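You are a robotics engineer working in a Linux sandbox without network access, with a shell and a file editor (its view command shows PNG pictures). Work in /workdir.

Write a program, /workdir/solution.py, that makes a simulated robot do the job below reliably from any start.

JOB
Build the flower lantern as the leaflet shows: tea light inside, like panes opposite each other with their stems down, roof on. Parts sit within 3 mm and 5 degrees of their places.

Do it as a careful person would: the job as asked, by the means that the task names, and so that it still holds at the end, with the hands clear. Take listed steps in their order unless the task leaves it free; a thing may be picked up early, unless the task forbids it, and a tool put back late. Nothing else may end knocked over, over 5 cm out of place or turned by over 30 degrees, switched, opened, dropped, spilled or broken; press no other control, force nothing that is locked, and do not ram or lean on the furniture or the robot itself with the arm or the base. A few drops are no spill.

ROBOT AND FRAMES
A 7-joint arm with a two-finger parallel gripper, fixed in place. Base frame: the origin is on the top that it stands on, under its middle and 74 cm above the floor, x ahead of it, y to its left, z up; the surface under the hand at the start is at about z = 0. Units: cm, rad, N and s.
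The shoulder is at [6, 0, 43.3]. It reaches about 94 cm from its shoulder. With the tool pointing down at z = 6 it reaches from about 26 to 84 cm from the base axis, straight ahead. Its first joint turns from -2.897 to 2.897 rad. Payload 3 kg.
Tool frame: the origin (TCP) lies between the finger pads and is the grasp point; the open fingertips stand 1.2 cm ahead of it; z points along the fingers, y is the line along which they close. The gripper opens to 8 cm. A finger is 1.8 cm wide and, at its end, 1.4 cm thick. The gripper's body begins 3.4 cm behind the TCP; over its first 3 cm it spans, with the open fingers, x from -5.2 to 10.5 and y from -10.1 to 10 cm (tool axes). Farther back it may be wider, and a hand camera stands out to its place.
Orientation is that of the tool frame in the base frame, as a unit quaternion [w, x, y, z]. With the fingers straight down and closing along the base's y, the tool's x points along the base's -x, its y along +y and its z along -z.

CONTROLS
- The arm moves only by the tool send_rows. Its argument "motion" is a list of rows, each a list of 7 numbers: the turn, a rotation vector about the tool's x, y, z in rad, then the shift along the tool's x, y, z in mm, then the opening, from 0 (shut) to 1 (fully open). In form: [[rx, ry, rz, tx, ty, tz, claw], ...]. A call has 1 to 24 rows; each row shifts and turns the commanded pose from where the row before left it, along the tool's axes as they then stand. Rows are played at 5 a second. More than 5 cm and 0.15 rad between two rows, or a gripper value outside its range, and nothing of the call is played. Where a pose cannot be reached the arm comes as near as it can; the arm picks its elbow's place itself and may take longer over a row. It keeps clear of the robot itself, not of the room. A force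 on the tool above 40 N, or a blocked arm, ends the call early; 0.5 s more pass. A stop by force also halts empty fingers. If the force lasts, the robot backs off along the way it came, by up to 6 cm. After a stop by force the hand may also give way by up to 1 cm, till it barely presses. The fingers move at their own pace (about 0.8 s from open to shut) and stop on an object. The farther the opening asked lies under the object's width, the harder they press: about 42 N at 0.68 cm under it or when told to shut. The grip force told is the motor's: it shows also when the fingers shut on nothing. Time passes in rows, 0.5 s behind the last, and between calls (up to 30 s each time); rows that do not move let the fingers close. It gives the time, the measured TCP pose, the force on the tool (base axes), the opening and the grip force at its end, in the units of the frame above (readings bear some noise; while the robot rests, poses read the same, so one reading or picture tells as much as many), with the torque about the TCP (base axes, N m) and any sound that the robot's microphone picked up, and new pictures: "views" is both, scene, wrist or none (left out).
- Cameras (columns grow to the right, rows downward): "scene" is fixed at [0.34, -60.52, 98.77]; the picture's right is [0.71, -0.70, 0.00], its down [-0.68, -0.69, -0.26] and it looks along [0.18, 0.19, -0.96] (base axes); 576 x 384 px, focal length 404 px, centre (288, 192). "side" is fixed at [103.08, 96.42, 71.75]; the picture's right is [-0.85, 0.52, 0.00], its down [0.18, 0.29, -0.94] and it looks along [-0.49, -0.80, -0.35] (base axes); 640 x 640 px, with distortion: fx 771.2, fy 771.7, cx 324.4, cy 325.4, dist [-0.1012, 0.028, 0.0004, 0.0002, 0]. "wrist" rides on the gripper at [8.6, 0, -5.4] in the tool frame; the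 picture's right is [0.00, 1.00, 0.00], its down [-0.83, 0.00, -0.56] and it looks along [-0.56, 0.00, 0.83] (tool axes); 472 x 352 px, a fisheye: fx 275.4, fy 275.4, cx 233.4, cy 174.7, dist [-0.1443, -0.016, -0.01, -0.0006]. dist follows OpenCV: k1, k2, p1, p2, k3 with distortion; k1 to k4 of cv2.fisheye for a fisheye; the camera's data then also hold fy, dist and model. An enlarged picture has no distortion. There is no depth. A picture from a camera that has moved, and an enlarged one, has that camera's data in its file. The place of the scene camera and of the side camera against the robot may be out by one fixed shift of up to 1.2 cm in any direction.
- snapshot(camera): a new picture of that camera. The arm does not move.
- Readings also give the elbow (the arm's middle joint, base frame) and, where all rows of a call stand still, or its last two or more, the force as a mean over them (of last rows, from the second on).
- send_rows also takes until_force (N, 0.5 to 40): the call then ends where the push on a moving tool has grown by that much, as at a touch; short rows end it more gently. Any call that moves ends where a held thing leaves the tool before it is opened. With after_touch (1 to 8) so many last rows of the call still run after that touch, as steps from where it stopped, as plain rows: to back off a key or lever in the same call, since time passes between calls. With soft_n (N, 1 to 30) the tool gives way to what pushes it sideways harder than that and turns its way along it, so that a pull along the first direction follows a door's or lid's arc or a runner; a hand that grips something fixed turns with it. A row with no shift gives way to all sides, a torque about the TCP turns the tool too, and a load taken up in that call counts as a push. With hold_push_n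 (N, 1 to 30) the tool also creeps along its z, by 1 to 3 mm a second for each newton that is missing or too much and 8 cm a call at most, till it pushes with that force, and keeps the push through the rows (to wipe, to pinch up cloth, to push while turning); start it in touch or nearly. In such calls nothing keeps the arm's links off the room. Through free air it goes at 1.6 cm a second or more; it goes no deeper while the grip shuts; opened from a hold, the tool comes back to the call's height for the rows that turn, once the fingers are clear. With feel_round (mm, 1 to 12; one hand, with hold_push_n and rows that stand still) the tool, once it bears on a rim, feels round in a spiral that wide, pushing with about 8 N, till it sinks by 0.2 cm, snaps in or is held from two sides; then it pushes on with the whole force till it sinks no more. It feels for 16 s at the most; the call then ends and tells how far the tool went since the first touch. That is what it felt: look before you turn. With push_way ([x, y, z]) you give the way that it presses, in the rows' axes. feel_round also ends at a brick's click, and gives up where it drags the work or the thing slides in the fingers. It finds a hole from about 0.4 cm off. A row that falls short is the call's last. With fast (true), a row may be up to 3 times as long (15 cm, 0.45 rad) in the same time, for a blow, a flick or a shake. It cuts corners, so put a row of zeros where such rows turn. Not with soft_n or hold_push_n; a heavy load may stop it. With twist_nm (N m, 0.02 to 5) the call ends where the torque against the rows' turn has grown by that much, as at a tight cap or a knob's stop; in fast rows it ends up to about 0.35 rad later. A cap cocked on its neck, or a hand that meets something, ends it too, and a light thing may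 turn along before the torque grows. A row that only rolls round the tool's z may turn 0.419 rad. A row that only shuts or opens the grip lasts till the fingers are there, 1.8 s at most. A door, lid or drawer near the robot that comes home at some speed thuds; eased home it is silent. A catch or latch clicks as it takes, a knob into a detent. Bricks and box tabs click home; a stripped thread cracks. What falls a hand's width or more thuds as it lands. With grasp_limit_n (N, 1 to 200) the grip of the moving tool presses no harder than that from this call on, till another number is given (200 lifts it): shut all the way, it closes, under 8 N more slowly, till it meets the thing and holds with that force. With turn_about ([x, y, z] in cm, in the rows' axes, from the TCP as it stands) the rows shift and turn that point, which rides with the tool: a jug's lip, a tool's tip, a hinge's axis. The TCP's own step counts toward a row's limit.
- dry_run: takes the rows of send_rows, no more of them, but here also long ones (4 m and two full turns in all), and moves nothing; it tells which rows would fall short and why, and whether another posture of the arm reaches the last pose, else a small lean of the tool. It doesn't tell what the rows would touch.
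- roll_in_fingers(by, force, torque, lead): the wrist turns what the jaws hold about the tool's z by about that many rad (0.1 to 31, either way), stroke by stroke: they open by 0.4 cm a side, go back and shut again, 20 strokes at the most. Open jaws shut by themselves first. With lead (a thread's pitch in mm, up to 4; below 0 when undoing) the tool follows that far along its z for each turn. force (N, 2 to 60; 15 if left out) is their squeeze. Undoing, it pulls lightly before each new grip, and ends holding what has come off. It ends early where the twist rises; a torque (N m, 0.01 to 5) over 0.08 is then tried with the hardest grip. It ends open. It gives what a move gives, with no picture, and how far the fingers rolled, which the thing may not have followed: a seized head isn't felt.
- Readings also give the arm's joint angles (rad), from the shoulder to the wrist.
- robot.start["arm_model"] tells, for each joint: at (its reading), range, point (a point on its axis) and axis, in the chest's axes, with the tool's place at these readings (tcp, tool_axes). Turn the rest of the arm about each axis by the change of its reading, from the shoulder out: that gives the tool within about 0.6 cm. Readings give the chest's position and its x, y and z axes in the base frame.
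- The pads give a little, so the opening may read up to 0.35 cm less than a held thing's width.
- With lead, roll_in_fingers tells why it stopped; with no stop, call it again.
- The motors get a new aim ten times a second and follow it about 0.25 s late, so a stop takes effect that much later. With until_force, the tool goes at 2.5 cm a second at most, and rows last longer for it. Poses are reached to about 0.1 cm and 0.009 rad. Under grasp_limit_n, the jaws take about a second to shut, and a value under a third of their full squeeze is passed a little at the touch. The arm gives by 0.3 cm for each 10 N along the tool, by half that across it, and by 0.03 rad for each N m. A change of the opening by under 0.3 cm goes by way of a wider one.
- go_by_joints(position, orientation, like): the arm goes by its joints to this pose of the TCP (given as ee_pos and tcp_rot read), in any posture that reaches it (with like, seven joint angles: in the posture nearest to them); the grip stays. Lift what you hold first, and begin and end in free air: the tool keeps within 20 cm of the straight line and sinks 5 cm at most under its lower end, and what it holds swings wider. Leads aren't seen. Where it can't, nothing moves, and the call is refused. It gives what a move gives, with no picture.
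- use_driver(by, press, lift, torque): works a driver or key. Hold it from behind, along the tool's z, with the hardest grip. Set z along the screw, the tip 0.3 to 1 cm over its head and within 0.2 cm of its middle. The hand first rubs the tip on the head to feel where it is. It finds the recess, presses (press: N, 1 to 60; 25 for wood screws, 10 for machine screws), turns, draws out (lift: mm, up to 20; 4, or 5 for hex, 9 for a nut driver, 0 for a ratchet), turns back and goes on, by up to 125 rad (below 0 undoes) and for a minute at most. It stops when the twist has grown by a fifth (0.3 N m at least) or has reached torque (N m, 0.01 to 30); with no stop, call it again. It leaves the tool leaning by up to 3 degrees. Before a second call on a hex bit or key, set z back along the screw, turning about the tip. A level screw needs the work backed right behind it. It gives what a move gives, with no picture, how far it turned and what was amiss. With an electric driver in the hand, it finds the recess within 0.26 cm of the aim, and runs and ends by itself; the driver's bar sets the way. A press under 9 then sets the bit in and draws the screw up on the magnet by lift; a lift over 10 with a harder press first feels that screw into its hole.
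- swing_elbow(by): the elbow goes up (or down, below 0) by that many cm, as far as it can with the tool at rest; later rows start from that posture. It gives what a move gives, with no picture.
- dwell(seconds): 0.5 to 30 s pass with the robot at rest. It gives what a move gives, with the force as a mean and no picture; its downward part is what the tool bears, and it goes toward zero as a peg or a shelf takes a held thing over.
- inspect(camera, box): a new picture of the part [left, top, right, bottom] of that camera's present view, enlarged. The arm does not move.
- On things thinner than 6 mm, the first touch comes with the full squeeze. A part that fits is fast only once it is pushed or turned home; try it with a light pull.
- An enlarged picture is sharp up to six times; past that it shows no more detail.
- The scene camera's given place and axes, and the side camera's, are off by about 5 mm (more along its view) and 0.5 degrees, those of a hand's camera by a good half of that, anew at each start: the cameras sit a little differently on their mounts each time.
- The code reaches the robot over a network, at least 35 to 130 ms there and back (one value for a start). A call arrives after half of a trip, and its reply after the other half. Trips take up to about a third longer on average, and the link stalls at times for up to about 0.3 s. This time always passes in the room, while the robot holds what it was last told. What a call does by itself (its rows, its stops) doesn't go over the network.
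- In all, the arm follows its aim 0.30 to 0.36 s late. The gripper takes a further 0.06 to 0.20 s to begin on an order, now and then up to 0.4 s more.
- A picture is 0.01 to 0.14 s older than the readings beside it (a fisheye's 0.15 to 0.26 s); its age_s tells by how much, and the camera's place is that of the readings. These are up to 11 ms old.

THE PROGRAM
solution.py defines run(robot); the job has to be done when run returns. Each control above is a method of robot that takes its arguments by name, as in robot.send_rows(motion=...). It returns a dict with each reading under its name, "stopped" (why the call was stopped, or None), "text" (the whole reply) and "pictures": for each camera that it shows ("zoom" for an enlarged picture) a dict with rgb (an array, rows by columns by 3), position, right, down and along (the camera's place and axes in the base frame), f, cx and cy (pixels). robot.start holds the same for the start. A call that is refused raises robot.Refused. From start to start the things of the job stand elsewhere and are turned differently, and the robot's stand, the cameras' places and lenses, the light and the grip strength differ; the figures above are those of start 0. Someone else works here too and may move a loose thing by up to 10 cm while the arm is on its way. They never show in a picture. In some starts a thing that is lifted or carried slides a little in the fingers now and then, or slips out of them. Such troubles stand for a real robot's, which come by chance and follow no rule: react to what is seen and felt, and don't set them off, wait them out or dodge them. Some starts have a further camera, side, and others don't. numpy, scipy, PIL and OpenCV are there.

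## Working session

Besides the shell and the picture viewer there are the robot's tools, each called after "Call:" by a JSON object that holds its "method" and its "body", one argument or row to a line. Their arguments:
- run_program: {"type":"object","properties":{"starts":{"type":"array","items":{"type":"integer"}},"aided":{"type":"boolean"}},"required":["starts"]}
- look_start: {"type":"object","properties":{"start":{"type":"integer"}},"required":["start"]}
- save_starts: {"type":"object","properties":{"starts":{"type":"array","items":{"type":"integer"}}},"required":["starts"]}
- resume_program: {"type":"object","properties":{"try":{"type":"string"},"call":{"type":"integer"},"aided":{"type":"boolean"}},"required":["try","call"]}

Start 0 reads:
time_s: 0.0
ee_pos: [40.21, -26.26, 26.43]
tcp_rot: [0.0, 0.0, 1.0, 0.0]
contact_force: [0.1, -0.1, 0.9]
wrist_torque: [0.02, -0.01, 0.01]
width: 7.99
grip_force: 0.0
joint angles: [-0.648, -0.042, -0.007, 2.621, 0.0, 0.562, -0.654]
elbow: [11.31, -4.28, 75.18]
chest position: [0.01, -0.01, 43.28]
chest axes: [[1.0, 0.0004, 0.0], [-0.0004, 1.0, 0.0], [0.0, 0.0, 1.0]]
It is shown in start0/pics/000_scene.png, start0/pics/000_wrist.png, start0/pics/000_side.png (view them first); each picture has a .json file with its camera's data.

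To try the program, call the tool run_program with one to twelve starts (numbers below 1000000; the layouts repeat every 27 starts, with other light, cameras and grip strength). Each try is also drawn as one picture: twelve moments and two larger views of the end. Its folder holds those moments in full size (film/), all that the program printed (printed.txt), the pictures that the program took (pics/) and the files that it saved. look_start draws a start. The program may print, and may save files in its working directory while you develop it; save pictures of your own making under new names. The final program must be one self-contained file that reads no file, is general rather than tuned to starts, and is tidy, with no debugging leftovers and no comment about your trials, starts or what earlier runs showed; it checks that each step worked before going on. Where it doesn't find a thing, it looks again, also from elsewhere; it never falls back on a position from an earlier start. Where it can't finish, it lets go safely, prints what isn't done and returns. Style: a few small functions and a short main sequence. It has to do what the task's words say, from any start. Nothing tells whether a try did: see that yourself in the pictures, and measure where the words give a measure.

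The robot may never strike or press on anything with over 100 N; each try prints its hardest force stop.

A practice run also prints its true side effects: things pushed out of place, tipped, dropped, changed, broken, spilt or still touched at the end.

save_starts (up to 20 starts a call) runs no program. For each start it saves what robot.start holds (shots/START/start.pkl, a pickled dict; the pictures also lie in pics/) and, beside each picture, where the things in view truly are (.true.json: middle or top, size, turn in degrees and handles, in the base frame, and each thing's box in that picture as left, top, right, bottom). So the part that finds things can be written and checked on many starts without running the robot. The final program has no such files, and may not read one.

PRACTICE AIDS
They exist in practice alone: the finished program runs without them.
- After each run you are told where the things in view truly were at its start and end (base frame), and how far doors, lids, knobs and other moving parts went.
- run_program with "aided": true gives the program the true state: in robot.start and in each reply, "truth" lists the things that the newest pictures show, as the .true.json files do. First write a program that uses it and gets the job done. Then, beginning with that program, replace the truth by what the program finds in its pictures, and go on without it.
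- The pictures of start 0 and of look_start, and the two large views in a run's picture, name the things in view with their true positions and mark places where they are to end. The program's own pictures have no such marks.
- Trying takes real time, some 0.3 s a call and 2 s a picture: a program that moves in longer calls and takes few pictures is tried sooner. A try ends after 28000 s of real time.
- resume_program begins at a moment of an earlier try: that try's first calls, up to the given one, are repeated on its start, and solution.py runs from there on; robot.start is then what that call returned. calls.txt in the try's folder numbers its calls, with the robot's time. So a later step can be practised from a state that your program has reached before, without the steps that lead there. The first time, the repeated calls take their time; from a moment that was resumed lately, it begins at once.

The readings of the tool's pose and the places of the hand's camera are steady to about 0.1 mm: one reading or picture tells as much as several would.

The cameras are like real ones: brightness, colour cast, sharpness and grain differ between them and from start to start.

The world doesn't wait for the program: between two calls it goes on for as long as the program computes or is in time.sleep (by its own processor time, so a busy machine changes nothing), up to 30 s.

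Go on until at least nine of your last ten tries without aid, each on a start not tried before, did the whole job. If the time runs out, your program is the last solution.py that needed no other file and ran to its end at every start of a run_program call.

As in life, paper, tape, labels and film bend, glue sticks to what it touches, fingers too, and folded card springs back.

```bash
cd /workdir; ls -laR . | head -60; for f in start0/pics/*.json; do echo $f; cat $f; echo; done; nproc; free -g; python3 -c "import cv2, scipy, numpy; print(cv2.__version__, scipy.__version__, numpy.__version__)"
```

```text
.:
total 16
drwxr-xr-x  4 agent agent 4096 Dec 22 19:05 .
drwxr-xr-x 22 root  root  4096 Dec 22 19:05 ..
drwxr-xr-x  2 agent agent 4096 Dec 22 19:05 pics
drwxr-xr-x  3 agent agent 4096 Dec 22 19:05 start0

./pics:
total 8
drwxr-xr-x 2 agent agent 4096 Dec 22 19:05 .
drwxr-xr-x 4 agent agent 4096 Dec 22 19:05 ..

./start0:
total 12
drwxr-xr-x 3 agent agent 4096 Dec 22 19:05 .
drwxr-xr-x 4 agent agent 4096 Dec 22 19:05 ..
drwxr-xr-x 2 agent agent 4096 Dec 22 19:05 pics

./start0/pics:
total 1124
drwxr-xr-x 2 agent agent   4096 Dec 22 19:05 .
drwxr-xr-x 3 agent agent   4096 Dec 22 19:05 ..
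-rw-r--r-- 1 agent agent    193 Jan  1  1970 000_scene.json
-rw-r--r-- 1 agent agent 343681 Jan  1  1970 000_scene.png
-rw-r--r-- 1 agent agent    273 Jan  1  1970 000_side.json
-rw-r--r-- 1 agent agent 547246 Jan  1  1970 000_side.png
-rw-r--r-- 1 agent agent    268 Jan  1  1970 000_wrist.json
-rw-r--r-- 1 agent agent 237053 Jan  1  1970 000_wrist.png
start0/pics/000_scene.json
{"position": [0.34, -60.52, 98.77], "right": [0.7112, -0.703, 0.0], "down": [-0.6782, -0.6862, -0.2632], "along": [0.185, 0.1872, -0.9647], "f": 403.6, "cx": 288.0, "cy": 192.0, "age_s": 0.022}
start0/pics/000_side.json
{"position": [103.08, 96.42, 71.75], "right": [-0.8543, 0.5197, 0.0], "down": [0.1794, 0.2949, -0.9385], "along": [-0.4878, -0.8018, -0.3452], "f": 771.2, "cx": 324.4, "cy": 325.4, "fy": 771.7, "dist": [-0.1012, 0.028, 0.0004, 0.0002, 0], "model": "radial", "age_s": 0.024}
start0/pics/000_wrist.json
{"position": [31.75, -26.24, 31.76], "right": [-0.001, 1.0, 0.0012], "down": [0.8273, 0.0002, 0.5616], "along": [0.5616, 0.0015, -0.8273], "f": 275.4, "cx": 233.4, "cy": 174.7, "fy": 275.4, "dist": [-0.1443, -0.016, -0.01, -0.0006], "model": "fisheye", "age_s": 0.176}
2
               total        used        free      shared  buff/cache   available
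Mem:               3           0           3           0           0           3
Swap:              0           0           0
4.12.0 1.16.1 2.3.5
```

View /workdir/start0/pics/000_scene.png

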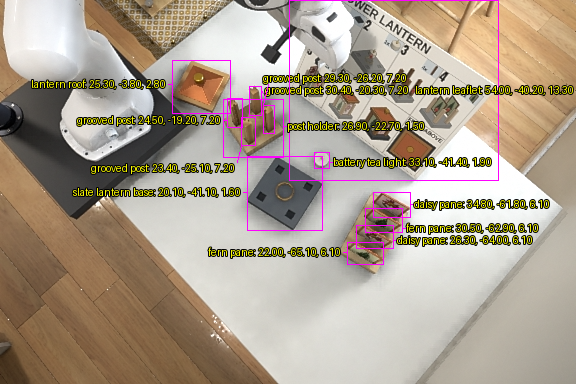

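View /workdir/start0/pics/000_wrist.png

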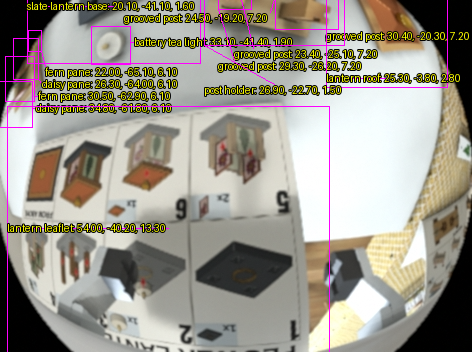

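View /workdir/start0/pics/000_side.png

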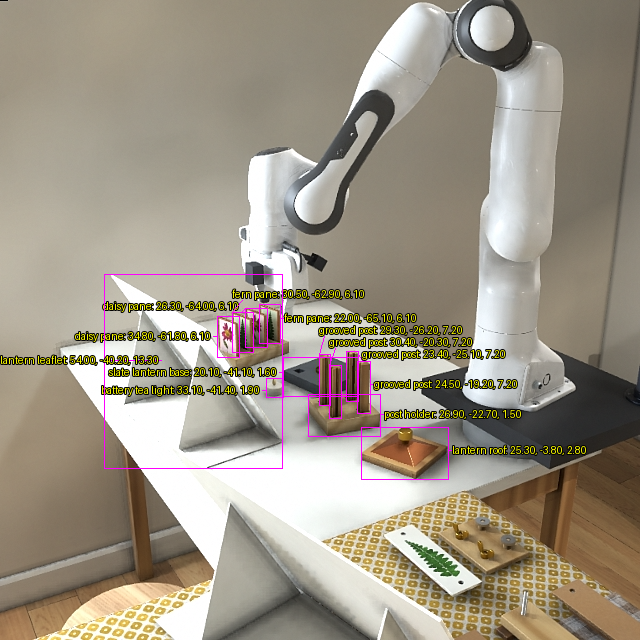

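Call:
{"method": "save_starts", "body": {
  "starts": [0,1,2,3,4,5,6,7,8,9,10,11,12,13,14,15,16,17,18,19]
}}

```text
shots/0: start.pkl, pics/000_scene.true.json, pics/000_wrist.true.json, pics/000_side.true.json
shots/1: start.pkl, pics/000_scene.true.json, pics/000_wrist.true.json, pics/000_side.true.json
shots/2: start.pkl, pics/000_scene.true.json, pics/000_wrist.true.json, pics/000_side.true.json
shots/3: start.pkl, pics/000_scene.true.json, pics/000_wrist.true.json, pics/000_side.true.json
shots/4: start.pkl, pics/000_scene.true.json, pics/000_wrist.true.json, pics/000_side.true.json
shots/5: start.pkl, pics/000_scene.true.json, pics/000_wrist.true.json, pics/000_side.true.json
shots/6: start.pkl, pics/000_scene.true.json, pics/000_wrist.true.json, pics/000_side.true.json
shots/7: start.pkl, pics/000_scene.true.json, pics/000_wrist.true.json, pics/000_side.true.json
shots/8: start.pkl, pics/000_scene.true.json, pics/000_wrist.true.json, pics/000_side.true.json
shots/9: start.pkl, pics/000_scene.true.json, pics/000_wrist.true.json, pics/000_side.true.json
shots/10: start.pkl, pics/000_scene.true.json, pics/000_wrist.true.json, pics/000_side.true.json
shots/11: start.pkl, pics/000_scene.true.json, pics/000_wrist.true.json, pics/000_side.true.json
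shots/12: start.pkl, pics/000_scene.true.json, pics/000_wrist.true.json, pics/000_side.true.json
shots/13: start.pkl, pics/000_scene.true.json, pics/000_wrist.true.json, pics/000_side.true.json
shots/14: start.pkl, pics/000_scene.true.json, pics/000_wrist.true.json, pics/000_side.true.json
shots/15: start.pkl, pics/000_scene.true.json, pics/000_wrist.true.json, pics/000_side.true.json
shots/16: start.pkl, pics/000_scene.true.json, pics/000_wrist.true.json, pics/000_side.true.json
shots/17: start.pkl, pics/000_scene.true.json, pics/000_wrist.true.json, pics/000_side.true.json
shots/18: start.pkl, pics/000_scene.true.json, pics/000_wrist.true.json, pics/000_side.true.json
shots/19: start.pkl, pics/000_scene.true.json, pics/000_wrist.true.json, pics/000_side.true.json
```

Call:
{"method": "save_starts", "body": {
  "starts": [20,21,22,23,24,25,26]
}}

```text
shots/20: start.pkl, pics/000_scene.true.json, pics/000_wrist.true.json, pics/000_side.true.json
shots/21: start.pkl, pics/000_scene.true.json, pics/000_wrist.true.json, pics/000_side.true.json
shots/22: start.pkl, pics/000_scene.true.json, pics/000_wrist.true.json, pics/000_side.true.json
shots/23: start.pkl, pics/000_scene.true.json, pics/000_wrist.true.json, pics/000_side.true.json
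shots/24: start.pkl, pics/000_scene.true.json, pics/000_wrist.true.json, pics/000_side.true.json
shots/25: start.pkl, pics/000_scene.true.json, pics/000_wrist.true.json, pics/000_side.true.json
shots/26: start.pkl, pics/000_scene.true.json, pics/000_wrist.true.json, pics/000_side.true.json
```

```bash
cd /workdir; ls shots/0/pics; cat shots/0/pics/000_scene.true.json; echo; python3 -c "
import pickle
s=pickle.load(open('shots/0/start.pkl','rb'))
for k,v in s.items():
    if k=='pictures':
        for c,p in v.items(): print(c,{a:(b.shape if a=='rgb' else b) for a,b in p.items()})
    else: print(k,repr(v))
"
```

```text
000_scene.json
000_scene.png
000_scene.true.json
000_side.json
000_side.png
000_side.true.json
000_wrist.json
000_wrist.png
000_wrist.true.json
{"time_s": 0.0, "things": [{"name": "slate lantern base", "centre": [20.1, -41.1, 1.6], "size": [13.6, 13.6, 3.1], "yaw": -77.0, "tilt": 0, "foot_top_z": [0.0, 3.1], "box": [247, 156, 322, 230]}, {"name": "battery tea light", "centre": [33.1, -41.4, 1.9], "size": [3.8, 3.8, 3.8], "yaw": 162.0, "tilt": 0, "foot_top_z": [0.0, 3.8], "box": [314, 152, 329, 168]}, {"name": "grooved post", "centre": [24.5, -19.2, 7.2], "size": [1.8, 1.8, 12.3], "yaw": -100.0, "tilt": 0, "foot_top_z": [1.0, 13.3], "box": [227, 98, 242, 127]}, {"name": "grooved post", "centre": [30.4, -20.3, 7.2], "size": [1.8, 1.8, 12.3], "yaw": -10.0, "tilt": 0, "foot_top_z": [1.0, 13.3], "box": [249, 86, 261, 115]}, {"name": "grooved post", "centre": [23.4, -25.1, 7.2], "size": [1.8, 1.8, 12.3], "yaw": -10.0, "tilt": 0, "foot_top_z": [1.0, 13.3], "box": [241, 117, 255, 145]}, {"name": "grooved post", "centre": [29.3, -26.2, 7.2], "size": [1.8, 1.8, 12.3], "yaw": 80.0, "tilt": 0, "foot_top_z": [1.0, 13.3], "box": [263, 105, 274, 133]}, {"name": "fern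 pane", "centre": [22.0, -65.1, 6.1], "size": [7.3, 0.4, 10.5], "yaw": -76.0, "tilt": 0, "foot_top_z": [0.8, 11.3], "box": [347, 242, 383, 264]}, {"name": "daisy pane", "centre": [26.3, -64.0, 6.1], "size": [7.3, 0.4, 10.5], "yaw": -76.0, "tilt": 0, "foot_top_z": [0.8, 11.3], "box": [356, 225, 393, 248]}, {"name": "fern pane", "centre": [30.5, -62.9, 6.1], "size": [7.3, 0.4, 10.5], "yaw": -76.0, "tilt": 0, "foot_top_z": [0.8, 11.3], "box": [365, 208, 402, 232]}, {"name": "daisy pane", "centre": [34.8, -61.8, 6.1], "size": [7.3, 0.4, 10.5], "yaw": -76.0, "tilt": 0, "foot_top_z": [0.8, 11.3], "box": [373, 192, 410, 217]}, {"name": "lantern roof", "centre": [25.3, -3.8, 2.8], "size": [11.8, 11.8, 5.6], "yaw": -67.0, "tilt": 0, "foot_top_z": [0.0, 5.6], "box": [172, 60, 230, 113]}, {"name": "lantern leaflet", "centre": [54.0, -40.2, 13.3], "size": [42.0, 19.3, 26.5], "yaw": -84.0, "tilt": 0, "foot_top_z": [0.0, 26.5], "box": [289, 0, 498, 180]}, {"name": "post holder", "centre": [26.9, -22.7, 1.5], "size": [11.2, 11.2, 3.0], "yaw": -100.0, "tilt": 0, "foot_top_z": [0.0, 3.0], "box": [223, 99, 283, 157]}]}
stopped None
text 'time_s: 0.0\nee_pos: [40.21, -26.26, 26.43]\ntcp_rot: [0.0, 0.0, 1.0, 0.0]\ncontact_force: [0.1, -0.1, 0.9]\nwrist_torque: [0.02, -0.01, 0.01]\nwidth: 7.99\ngrip_force: 0.0\njoint angles: [-0.648, -0.042, -0.007, 2.621, 0.0, 0.562, -0.654]\nelbow: [11.31, -4.28, 75.18]\nchest position: [0.01, -0.01, 43.28]\nchest axes: [[1.0, 0.0004, 0.0], [-0.0004, 1.0, 0.0], [0.0, 0.0, 1.0]]'
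time_s 0.0
ee_pos [40.21, -26.26, 26.43]
tcp_rot [0.0, 0.0, 1.0, 0.0]
contact_force [0.1, -0.1, 0.9]
wrist_torque [0.02, -0.01, 0.01]
width 7.99
grip_force 0.0
joint angles [-0.648, -0.042, -0.007, 2.621, 0.0, 0.562, -0.654]
elbow [11.31, -4.28, 75.18]
chest position [0.01, -0.01, 43.28]
chest axes [[1.0, 0.0004, 0.0], [-0.0004, 1.0, 0.0], [0.0, 0.0, 1.0]]
scene {'position': array([  0.34, -60.52,  98.77]), 'right': array([ 0.7112, -0.703 ,  0.    ]), 'down': array([-0.6782, -0.6862, -0.2632]), 'along': array([ 0.185 ,  0.1872, -0.9647]), 'f': 403.6, 'cx': 288.0, 'cy': 192.0, 'age_s': 0.022, 'rgb': (384, 576, 3)}
wrist {'position': array([ 31.75, -26.24,  31.76]), 'right': array([-0.001 ,  1.    ,  0.0012]), 'down': array([8.273e-01, 2.000e-04, 5.616e-01]), 'along': array([ 0.5616,  0.0015, -0.8273]), 'f': 275.4, 'cx': 233.4, 'cy': 174.7, 'fy': 275.4, 'dist': array([-0.1443, -0.016 , -0.01  , -0.0006]), 'model': 'fisheye', 'age_s': 0.176, 'rgb': (352, 472, 3)}
side {'position': array([103.08,  96.42,  71.75]), 'right': array([-0.8543,  0.5197,  0.    ]), 'down': array([ 0.1794,  0.2949, -0.9385]), 'along': array([-0.4878, -0.8018, -0.3452]), 'f': 771.2, 'cx': 324.4, 'cy': 325.4, 'fy': 771.7, 'dist': array([-0.1012,  0.028 ,  0.0004,  0.0002,  0.    ]), 'model': 'radial', 'age_s': 0.024, 'rgb': (640, 640, 3)}
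arm_model {'at': [-0.64769, -0.04259, -0.00681, 2.62201, -0.00052, 0.562, -0.6545], 'range': [[-2.86234, 2.86234], [-1.72788, 1.72788], [-2.86234, 2.86234], [0.10472, 3.03687], [-2.86234, 2.86234], [-0.57596, 3.12414], [-3.64774, 2.07694]], 'point': [[6.0, 0.0, 0.0], [6.0, 0.0, 0.0], [4.93, 0.81, 31.57], [11.47, -4.21, 31.93], [33.24, -20.91, 3.83], [33.24, -20.91, 3.83], [40.23, -26.27, -6.87]], 'axis': [[0.0, 0.0, 1.0], [0.6034, 0.7974, 0.0], [-0.0339, 0.0257, 0.9991], [0.6088, 0.7933, 0.0003], [0.4229, -0.3243, -0.8462], [0.6085, 0.7936, 0.0], [0.0, 0.0, -1.0]], 'slides': [False, False, False, False, False, False, False], 'tcp': [40.23, -26.27, -16.87], 'tool_axes': [[-1.0, -0.0004, 0.0], [-0.0004, 1.0, 0.0], [0.0, 0.0, -1.0]]}
```

```bash
cd /workdir; mkdir -p dev; python3 -c "
import pickle,json,numpy as np,cv2
ims=[]
for i in range(27):
    s=pickle.load(open(f'shots/{i}/start.pkl','rb'))
    t=json.load(open(f'shots/{i}/pics/000_scene.true.json'))['things']
    p=s['pictures']
    print(i,s['ee_pos'],s['tcp_rot'],list(p), p['scene']['position'],p['scene']['along'],p['scene']['f'],p['scene']['rgb'].shape,p['wrist']['f'],p['wrist']['rgb'].shape,p['wrist'].get('model'), p['wrist'].get('dist'))
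    print('    ',' | '.join(f\"{x['name'].split()[-1] if 'pane' not in x['name'] else x['name'][0]} {x['centre'][0]},{x['centre'][1]},{x['centre'][2]} y{x['yaw']:.0f}\" for x in t))
    im=cv2.resize(p['scene']['rgb'],(576,384))[:,:,::-1].copy()
    cv2.putText(im,str(i),(5,25),0,0.8,(0,0,255),2)
    ims.append(im)
for k in range(3):
    cv2.imwrite(f'dev/m{k}.png',np.vstack([np.hstack(ims[9*k+3*r:9*k+3*r+3]) for r in range(3)]))
"
```

```text
0 [40.21, -26.26, 26.43] [0.0, 0.0, 1.0, 0.0] ['scene', 'wrist', 'side'] [  0.34 -60.52  98.77] [ 0.185   0.1872 -0.9647] 403.6 (384, 576, 3) 275.4 (352, 472, 3) fisheye [-0.1443 -0.016  -0.01   -0.0006]
     base 20.1,-41.1,1.6 y-77 | light 33.1,-41.4,1.9 y162 | post 24.5,-19.2,7.2 y-100 | post 30.4,-20.3,7.2 y-10 | post 23.4,-25.1,7.2 y-10 | post 29.3,-26.2,7.2 y80 | f 22.0,-65.1,6.1 y-76 | d 26.3,-64.0,6.1 y-76 | f 30.5,-62.9,6.1 y-76 | d 34.8,-61.8,6.1 y-76 | roof 25.3,-3.8,2.8 y-67 | leaflet 54.0,-40.2,13.3 y-84 | holder 26.9,-22.7,1.5 y-100
1 [33.19, -35.41, 33.8] [0.0, 0.0, 1.0, 0.0] ['scene', 'wrist', 'side'] [48.55 -9.6  98.15] [-0.0894 -0.2223 -0.9709] 348.2 (384, 576, 3) 275.4 (352, 472, 3) fisheye [-0.1443 -0.016  -0.01   -0.0006]
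     base 36.9,-35.5,1.6 y177 | light 40.4,-20.4,1.9 y-174 | post 19.1,-13.2,7.2 y-27 | post 21.8,-7.8,7.2 y63 | post 24.4,-15.9,7.2 y63 | post 27.1,-10.6,7.2 y153 | f 68.6,-18.2,6.1 y33 | d 66.2,-14.5,6.1 y33 | f 63.8,-10.9,6.1 y33 | d 61.4,-7.2,6.1 y33 | roof 8.0,-25.8,2.8 y-1 | holder 23.1,-11.9,1.5 y-27
2 [27.99, -39.08, 35.32] [0.0, 0.0, 1.0, 0.0] ['scene', 'wrist', 'side'] [ -7.89 -58.88 101.17] [ 0.2269  0.1368 -0.9643] 356.3 (384, 576, 3) 275.4 (352, 472, 3) fisheye [-0.1443 -0.016  -0.01   -0.0006]
     base 24.7,-38.5,1.6 y-80 | light 28.3,-64.3,1.9 y-161 | post 20.1,-17.7,7.2 y-91 | post 26.1,-17.9,7.2 y-1 | post 20.0,-23.7,7.2 y-1 | post 26.0,-23.9,7.2 y89 | f 6.9,-61.7,6.1 y-105 | d 11.1,-62.8,6.1 y-105 | f 15.4,-64.0,6.1 y-105 | d 19.6,-65.1,6.1 y-105 | roof 31.2,-5.5,2.8 y-68 | leaflet 52.7,-47.4,13.3 y-88 | holder 23.0,-20.8,1.5 y-91 | p 13.2,-63.4,1.5 y-105
3 [30.28, -40.44, 29.32] [0.0, 0.0, 1.0, 0.0] ['scene', 'wrist', 'side'] [ 64.89 -18.47 105.37] [-0.1682  0.0642 -0.9837] 439.3 (384, 576, 3) 275.4 (352, 472, 3) fisheye [-0.1443 -0.016  -0.01   -0.0006]
     base 47.1,-11.7,1.6 y9 | light 77.1,15.5,1.9 y-173 | post 24.2,-15.0,7.2 y47 | post 19.8,-10.9,7.2 y137 | post 28.3,-10.6,7.2 y137 | post 23.9,-6.5,7.2 y-133 | f 67.0,5.6,6.1 y72 | d 62.8,7.0,6.1 y72 | f 58.6,8.4,6.1 y72 | d 54.4,9.7,6.1 y72 | roof 23.9,-36.8,2.8 y35 | holder 24.0,-10.8,1.5 y47
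4 [39.47, -35.29, 34.84] [0.0, 0.001, 1.0, 0.0] ['scene', 'wrist', 'side'] [ 14.56 -60.91 133.15] [ 0.2485  0.2495 -0.936 ] 527.5 (384, 576, 3) 275.4 (352, 472, 3) fisheye [-0.1443 -0.016  -0.01   -0.0006]
     base 42.6,-29.6,1.6 y-67 | light 83.3,-34.6,1.9 y-19 | post 21.9,-22.1,7.2 y-6 | post 22.6,-16.2,7.2 y84 | post 27.9,-22.8,7.2 y84 | post 28.5,-16.8,7.2 y174 | f 66.1,-23.8,6.1 y-8 | d 66.7,-19.4,6.1 y-8 | f 67.3,-15.0,6.1 y-8 | d 68.0,-10.7,6.1 y-8 | roof 9.4,-24.3,2.8 y4 | holder 25.2,-19.5,1.5 y-6
5 [29.04, 30.82, 32.79] [0.0, 0.0, 1.0, 0.0] ['scene', 'wrist', 'side'] [ 42.03 -14.32 104.06] [-0.008   0.2561 -0.9666] 479.4 (384, 576, 3) 275.4 (352, 472, 3) fisheye [-0.1443 -0.016  -0.01   -0.0006]
     base 37.6,8.9,1.6 y177 | light 51.8,26.4,1.9 y-138 | post 18.1,15.3,7.2 y-14 | post 19.6,21.2,7.2 y76 | post 24.0,13.9,7.2 y76 | post 25.4,19.7,7.2 y166 | f 66.9,7.4,6.1 y13 | d 65.9,11.6,6.1 y13 | f 64.9,15.9,6.1 y13 | d 63.9,20.2,6.1 y13 | roof 6.4,32.4,2.8 y-6 | leaflet 39.8,47.3,13.3 y6 | holder 21.8,17.5,1.5 y-14
6 [43.92, -12.54, 33.13] [0.0, 0.0, 1.0, 0.0] ['scene', 'wrist', 'side'] [ 32.91 -51.49 133.73] [ 0.035   0.2613 -0.9646] 527.5 (384, 576, 3) 275.4 (352, 472, 3) fisheye [-0.1443 -0.016  -0.01   -0.0006]
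     base 46.3,-20.7,1.6 y25 | light 68.5,-30.0,1.9 y-131 | post 21.5,-12.6,7.2 y-5 | post 22.0,-6.6,7.2 y85 | post 27.5,-13.2,7.2 y85 | post 28.0,-7.2,7.2 y175 | f 67.2,-18.5,6.1 y11 | d 66.4,-14.1,6.1 y11 | f 65.6,-9.8,6.1 y11 | d 64.8,-5.5,6.1 y11 | roof 5.6,-21.5,2.8 y29 | leaflet 42.1,13.1,13.3 y-4 | holder 24.8,-9.9,1.5 y-5 | p 66.0,-12.0,1.5 y11
7 [53.07, 16.31, 28.47] [0.0, 0.0, 1.0, 0.0] ['scene', 'wrist', 'side'] [ 45.82 -51.71 103.93] [ 0.0215  0.396  -0.918 ] 461.4 (384, 576, 3) 275.4 (352, 472, 3) fisheye [-0.1443 -0.016  -0.01   -0.0006]
     base 51.9,-5.8,1.6 y31 | light 68.0,-2.2,1.9 y71 | post 39.1,-30.2,7.2 y25 | post 36.5,-24.7,7.2 y115 | post 44.5,-27.6,7.2 y115 | post 42.0,-22.2,7.2 y-155 | f 60.2,10.7,6.1 y44 | d 57.2,13.8,6.1 y44 | f 54.1,17.0,6.1 y44 | d 51.1,20.2,6.1 y44 | roof 12.8,-23.4,2.8 y36 | p 55.6,15.4,1.5 y44 | leaflet 29.8,25.3,13.3 y50
8 [24.06, -37.41, 27.17] [0.0, 0.0, 1.0, 0.0] ['scene', 'wrist', 'side'] [ 47.83 -55.12  95.72] [-0.0963  0.2917 -0.9517] 391.1 (384, 576, 3) 275.4 (352, 472, 3) fisheye [-0.1443 -0.016  -0.01   -0.0006]
     base 44.1,-21.0,1.6 y-21 | light 50.7,-7.8,1.9 y170 | post 20.2,-18.5,7.2 y17 | post 18.5,-12.7,7.2 y107 | post 26.0,-16.8,7.2 y107 | post 24.3,-11.0,7.2 y-163 | f 62.0,-30.6,6.1 y-15 | d 63.1,-26.4,6.1 y-15 | f 64.2,-22.1,6.1 y-15 | d 65.3,-17.9,6.1 y-15 | roof 8.8,-30.0,2.8 y-4 | holder 22.3,-14.7,1.5 y17
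9 [48.45, -2.45, 26.6] [0.0, 0.0, 1.0, 0.0] ['scene', 'wrist', 'side'] [ 52.14 -51.91  97.48] [-0.1313  0.2799 -0.951 ] 388.5 (384, 576, 3) 275.4 (352, 472, 3) fisheye [-0.1443 -0.016  -0.01   -0.0006]
     base 44.7,-35.6,1.6 y-166 | light 36.8,-6.0,1.9 y-24 | post 18.5,-16.8,7.2 y-3 | post 18.8,-10.8,7.2 y87 | post 24.5,-17.1,7.2 y87 | post 24.8,-11.1,7.2 y177 | f 59.6,-18.2,6.1 y8 | d 59.1,-13.9,6.1 y8 | f 58.5,-9.5,6.1 y8 | d 57.9,-5.1,6.1 y8 | roof 5.8,-24.0,2.8 y-4 | leaflet 38.8,9.8,13.3 y0 | p 58.8,-11.7,1.5 y8 | holder 21.7,-13.9,1.5 y-3
10 [8.12, -44.96, 28.91] [0.0, 0.0, 1.0, 0.0] ['scene', 'wrist', 'side'] [39.94 48.72 58.17] [-0.0371 -0.823  -0.5669] 252.1 (384, 576, 3) 275.4 (352, 472, 3) fisheye [-0.1443 -0.016  -0.01   -0.0006]
     base 9.8,-28.1,1.6 y4 | light 27.9,-27.6,1.9 y74 | post 24.2,-8.5,7.2 y-86 | post 30.1,-8.1,7.2 y4 | post 24.6,-14.5,7.2 y4 | post 30.6,-14.1,7.2 y94 | f 20.1,-42.6,6.1 y-123 | d 23.8,-45.0,6.1 y-123 | f 27.5,-47.4,6.1 y-123 | d 31.1,-49.8,6.1 y-123 | roof 26.3,11.6,2.8 y-70 | p 25.6,-46.2,1.5 y-123
11 [50.42, 24.33, 28.88] [0.0, 0.0, 1.0, 0.0] ['scene', 'wrist', 'side'] [ 52.35 -30.71 102.89] [-0.0782  0.2274 -0.9707] 477.8 (384, 576, 3) 275.4 (352, 472, 3) fisheye [-0.1443 -0.016  -0.01   -0.0006]
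     base 42.9,-5.6,1.6 y91 | light 59.6,-14.3,1.9 y38 | post 26.1,-19.8,7.2 y30 | post 23.2,-14.6,7.2 y120 | post 31.3,-16.9,7.2 y120 | post 28.4,-11.7,7.2 y-150 | f 64.7,6.6,6.1 y34 | d 62.2,10.3,6.1 y34 | f 59.8,13.9,6.1 y34 | d 57.3,17.6,6.1 y34 | roof 16.9,-31.3,2.8 y73 | leaflet 35.9,22.9,13.3 y34 | p 61.0,12.1,1.5 y34
12 [35.59, -32.91, 28.68] [0.0, 0.0, 1.0, 0.0] ['scene', 'wrist', 'side'] [-19.23 -25.28  98.7 ] [ 0.3469 -0.1548 -0.925 ] 422.7 (384, 576, 3) 275.4 (352, 472, 3) fisheye [-0.1443 -0.016  -0.01   -0.0006]
     base 28.7,-40.2,1.6 y-47 | light 12.9,-54.9,1.9 y93 | post 8.5,-23.1,7.2 y-96 | post 14.5,-23.7,7.2 y-6 | post 7.9,-29.1,7.2 y-6 | post 13.9,-29.7,7.2 y84 | f 19.4,-61.6,6.1 y-77 | d 23.7,-60.6,6.1 y-77 | f 28.0,-59.6,6.1 y-77 | d 32.3,-58.6,6.1 y-77 | roof 24.5,-3.5,2.8 y-108 | leaflet 52.0,-42.1,13.3 y-86 | holder 11.2,-26.4,1.5 y-96 | p 25.8,-60.1,1.5 y-77
13 [42.13, -22.64, 28.18] [0.0, 0.0, 1.0, 0.0] ['scene', 'wrist', 'side'] [70.9   3.85 98.57] [-0.225   0.0858 -0.9706] 469.0 (384, 576, 3) 275.4 (352, 472, 3) fisheye [-0.1443 -0.016  -0.01   -0.0006]
     base 32.7,12.8,1.6 y-176 | light 47.4,8.7,1.9 y-35 | post 25.5,-9.5,7.2 y49 | post 20.9,-5.6,7.2 y139 | post 29.4,-4.9,7.2 y139 | post 24.8,-1.0,7.2 y-131 | f 56.2,23.8,6.1 y61 | d 52.4,25.9,6.1 y61 | f 48.5,28.0,6.1 y61 | d 44.7,30.2,6.1 y61 | roof 15.2,-18.8,2.8 y31 | holder 25.1,-5.3,1.5 y49
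14 [11.71, -52.15, 24.76] [0.0, 0.0, 1.0, 0.0] ['scene', 'wrist', 'side'] [-31.19 -61.38 130.95] [ 0.3563  0.1378 -0.9242] 527.5 (384, 576, 3) 275.4 (352, 472, 3) fisheye [-0.1443 -0.016  -0.01   -0.0006]
     base 23.5,-44.2,1.6 y-17 | light 20.9,-80.6,1.9 y48 | post 14.4,-22.4,7.2 y-102 | post 20.3,-23.6,7.2 y-12 | post 13.2,-28.3,7.2 y-12 | post 19.1,-29.5,7.2 y78 | f 7.1,-62.6,6.1 y-94 | d 11.5,-62.9,6.1 y-94 | f 15.9,-63.2,6.1 y-94 | d 20.2,-63.5,6.1 y-94 | roof 24.8,-10.8,2.8 y-81 | p 13.7,-63.1,1.5 y-94 | holder 16.7,-25.9,1.5 y-102 | leaflet 53.6,-46.0,13.3 y-98
15 [16.28, -40.11, 32.16] [0.0, 0.0, 1.0, 0.0] ['scene', 'wrist', 'side'] [ 40.72 -57.7   95.85] [-0.1117  0.2891 -0.9508] 506.2 (384, 576, 3) 275.4 (352, 472, 3) fisheye [-0.1443 -0.016  -0.01   -0.0006]
     base 36.5,-26.3,1.6 y-133 | light 52.4,-19.0,1.9 y-130 | post 14.9,-21.1,7.2 y-9 | post 15.9,-15.2,7.2 y81 | post 20.8,-22.0,7.2 y81 | post 21.8,-16.1,7.2 y171 | f 49.4,-42.5,6.1 y-48 | d 52.6,-39.5,6.1 y-48 | f 55.9,-36.6,6.1 y-48 | d 59.2,-33.6,6.1 y-48 | roof 26.5,0.3,2.8 y-24 | holder 18.4,-18.6,1.5 y-9
16 [51.13, 22.8, 27.68] [0.0, 0.0, 1.0, 0.0] ['scene', 'wrist', 'side'] [ 24.47 -47.47 102.8 ] [ 0.1408  0.2908 -0.9464] 395.8 (384, 576, 3) 275.4 (352, 472, 3) fisheye [-0.1443 -0.016  -0.01   -0.0006]
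     base 43.7,-14.8,1.6 y-14 | light 80.1,-27.1,1.9 y164 | post 29.4,-0.8,7.2 y-29 | post 32.3,4.4,7.2 y61 | post 34.7,-3.7,7.2 y61 | post 37.6,1.6,7.2 y151 | f 50.0,-42.3,6.1 y-10 | d 50.8,-38.0,6.1 y-10 | f 51.6,-33.6,6.1 y-10 | d 52.3,-29.3,6.1 y-10 | roof 22.4,11.5,2.8 y-38 | leaflet 61.3,8.8,13.3 y-65 | holder 33.5,0.4,1.5 y-29
17 [41.99, -24.32, 33.17] [0.0, 0.001, 1.0, 0.0] ['scene', 'wrist', 'side'] [ 24.75 -39.99 136.02] [ 0.1295  0.1006 -0.9865] 527.5 (384, 576, 3) 275.4 (352, 472, 3) fisheye [-0.1443 -0.016  -0.01   -0.0006]
     base 41.7,-29.4,1.6 y106 | light 41.9,-16.2,1.9 y-102 | post 27.8,-15.8,7.2 y18 | post 26.0,-10.1,7.2 y108 | post 33.5,-14.0,7.2 y108 | post 31.7,-8.3,7.2 y-162 | f 62.0,-18.9,6.1 y-7 | d 62.5,-14.6,6.1 y-7 | f 63.1,-10.2,6.1 y-7 | d 63.7,-5.8,6.1 y-7 | roof 6.9,-25.3,2.8 y5 | holder 29.7,-12.1,1.5 y18 | p 62.8,-12.4,1.5 y-7
18 [-5.56, 41.18, 28.3] [0.0, 0.0, 1.0, 0.0] ['scene', 'wrist', 'side'] [52.78 21.75 99.42] [-0.2724  0.2931 -0.9165] 451.9 (384, 576, 3) 275.4 (352, 472, 3) fisheye [-0.1443 -0.016  -0.01   -0.0006]
     base 34.4,39.1,1.6 y58 | light 1.0,72.3,1.9 y-132 | post 14.0,27.7,7.2 y106 | post 8.3,26.0,7.2 y-164 | post 12.4,33.4,7.2 y-164 | post 6.6,31.7,7.2 y-74 | f 24.2,65.6,6.1 y121 | d 20.5,63.3,6.1 y121 | f 16.7,61.0,6.1 y121 | d 12.9,58.7,6.1 y121 | roof 28.6,21.1,2.8 y88 | leaflet -13.4,50.3,13.3 y90 | holder 10.3,29.7,1.5 y106 | p 18.6,62.2,1.5 y121
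19 [21.34, 35.12, 24.74] [0.0, 0.0, 1.0, 0.0] ['scene', 'wrist', 'side'] [ 41.21  -7.73 107.41] [-0.014   0.2024 -0.9792] 445.2 (384, 576, 3) 275.4 (352, 472, 3) fisheye [-0.1443 -0.016  -0.01   -0.0006]
     base 39.3,6.8,1.6 y133 | light 72.4,31.6,1.9 y67 | post 21.5,26.1,7.2 y24 | post 19.0,31.6,7.2 y114 | post 27.0,28.6,7.2 y114 | post 24.5,34.1,7.2 y-156 | f 50.7,22.0,6.1 y-19 | d 52.1,26.2,6.1 y-19 | f 53.6,30.4,6.1 y-19 | d 55.0,34.5,6.1 y-19 | roof 5.9,31.4,2.8 y-16 | holder 23.0,30.1,1.5 y24 | leaflet 43.7,50.2,13.3 y-1 | p 52.9,28.3,1.5 y-19
20 [47.77, 8.43, 34.5] [0.0, 0.0, 1.0, 0.0] ['scene', 'wrist', 'side'] [ 51.28 -45.81 105.67] [-0.038   0.1574 -0.9868] 431.2 (384, 576, 3) 275.4 (352, 472, 3) fisheye [-0.1443 -0.016  -0.01   -0.0006]
     base 42.7,-22.2,1.6 y174 | light 85.1,-15.5,1.9 y-13 | post 23.1,-23.5,7.2 y-3 | post 23.5,-17.5,7.2 y87 | post 29.1,-23.9,7.2 y87 | post 29.5,-17.9,7.2 y177 | f 57.0,-33.5,6.1 y-4 | d 57.3,-29.2,6.1 y-4 | f 57.6,-24.8,6.1 y-4 | d 58.0,-20.4,6.1 y-4 | roof 11.0,-23.8,2.8 y13 | leaflet 42.0,9.9,13.3 y13
21 [20.89, -50.41, 25.06] [0.0, 0.0, 1.0, 0.0] ['scene', 'wrist', 'side'] [ 49.77 -38.2   97.99] [-0.0719  0.1507 -0.986 ] 373.6 (384, 576, 3) 275.4 (352, 472, 3) fisheye [-0.1443 -0.016  -0.01   -0.0006]
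     base 43.8,-15.2,1.6 y69 | light 61.5,-34.3,1.9 y151 | post 18.6,-16.1,7.2 y6 | post 18.0,-10.1,7.2 y96 | post 24.6,-15.5,7.2 y96 | post 24.0,-9.5,7.2 y-174 | f 62.7,-26.8,6.1 y-5 | d 63.1,-22.4,6.1 y-5 | f 63.5,-18.0,6.1 y-5 | d 63.9,-13.6,6.1 y-5 | roof 8.9,-29.1,2.8 y28 | holder 21.3,-12.8,1.5 y6
22 [32.02, -31.52, 32.06] [0.0, 0.001, 1.0, 0.0] ['scene', 'wrist', 'side'] [ 28.11  20.46 129.79] [ 0.1026 -0.3614 -0.9267] 527.5 (384, 576, 3) 275.4 (352, 472, 3) fisheye [-0.1443 -0.016  -0.01   -0.0006]
     base 39.6,-25.2,1.6 y-98 | light 52.5,-40.3,1.9 y-127 | post 19.1,-21.8,7.2 y-1 | post 19.2,-15.8,7.2 y89 | post 25.1,-21.9,7.2 y89 | post 25.2,-15.9,7.2 y179 | f 60.7,-19.0,6.1 y-25 | d 62.5,-15.0,6.1 y-25 | f 64.4,-11.1,6.1 y-25 | d 66.2,-7.1,6.1 y-25 | roof 6.5,-27.7,2.8 y-36 | holder 22.2,-18.9,1.5 y-1
23 [50.06, -1.03, 27.22] [0.0, 0.0, 1.0, 0.0] ['scene', 'wrist', 'side'] [ 39.14 -36.83 105.88] [-0.0373  0.1409 -0.9893] 445.9 (384, 576, 3) 275.4 (352, 472, 3) fisheye [-0.1443 -0.016  -0.01   -0.0006]
     base 37.8,-11.7,1.6 y119 | light 42.5,-32.3,1.9 y79 | post 15.6,-22.4,7.2 y3 | post 15.3,-16.4,7.2 y93 | post 21.6,-22.1,7.2 y93 | post 21.3,-16.1,7.2 y-177 | f 60.9,-18.2,6.1 y7 | d 60.3,-13.8,6.1 y7 | f 59.8,-9.5,6.1 y7 | d 59.2,-5.1,6.1 y7 | roof 2.6,-23.7,2.8 y-28 | leaflet 47.0,17.8,13.3 y4 | p 60.0,-11.6,1.5 y7 | holder 18.5,-19.2,1.5 y3
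24 [48.53, -20.52, 27.04] [0.0, 0.0, 1.0, 0.0] ['scene', 'wrist', 'side'] [ 6.   64.2  58.17] [ 0.6444 -0.5116 -0.5684] 218.5 (384, 576, 3) 275.4 (352, 472, 3) fisheye [-0.1443 -0.016  -0.01   -0.0006]
     base 40.5,-16.0,1.6 y-131 | light 52.2,-28.4,1.9 y4 | post 28.7,1.0,7.2 y-35 | post 32.1,5.9,7.2 y55 | post 33.6,-2.5,7.2 y55 | post 37.0,2.4,7.2 y145 | f 57.9,-35.8,6.1 y-49 | d 61.3,-33.0,6.1 y-49 | f 64.6,-30.1,6.1 y-49 | d 67.9,-27.2,6.1 y-49 | roof 26.3,20.0,2.8 y-42 | p 62.9,-31.5,1.5 y-49 | leaflet 67.0,0.7,13.3 y-48 | holder 32.9,1.7,1.5 y-35
25 [2.5, -38.4, 35.17] [0.0, 0.0, 1.0, 0.0] ['scene', 'wrist', 'side'] [ 18.85 -52.95 141.36] [-0.0437  0.0584 -0.9973] 527.5 (384, 576, 3) 275.4 (352, 472, 3) fisheye [-0.1443 -0.016  -0.01   -0.0006]
     base 17.0,-39.5,1.6 y158 | light 23.2,-75.3,1.9 y-138 | post 20.7,-17.8,7.2 y-89 | post 26.7,-17.6,7.2 y1 | post 20.9,-23.8,7.2 y1 | post 26.9,-23.6,7.2 y91 | f 15.9,-63.6,6.1 y-89 | d 20.3,-63.6,6.1 y-89 | f 24.7,-63.5,6.1 y-89 | d 29.1,-63.4,6.1 y-89 | roof 26.0,-3.5,2.8 y-110 | holder 23.8,-20.7,1.5 y-89
26 [47.84, -7.32, 34.47] [0.0, 0.0, 1.0, 0.0] ['scene', 'wrist', 'side'] [ 37.26 -44.24 101.13] [ 0.0155  0.1972 -0.9803] 454.5 (384, 576, 3) 275.4 (352, 472, 3) fisheye [-0.1443 -0.016  -0.01   -0.0006]
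     base 44.5,-29.2,1.6 y-27 | light 44.8,-12.2,1.9 y-29 | post 21.5,-15.8,7.2 y-7 | post 22.2,-9.9,7.2 y83 | post 27.5,-16.5,7.2 y83 | post 28.2,-10.6,7.2 y173 | f 66.2,-27.4,6.1 y-10 | d 67.0,-23.1,6.1 y-10 | f 67.8,-18.7,6.1 y-10 | d 68.5,-14.4,6.1 y-10 | roof 5.9,-19.4,2.8 y15 | leaflet 47.1,10.2,13.3 y-3 | holder 24.8,-13.2,1.5 y-7 | p 67.4,-20.9,1.5 y-10
```

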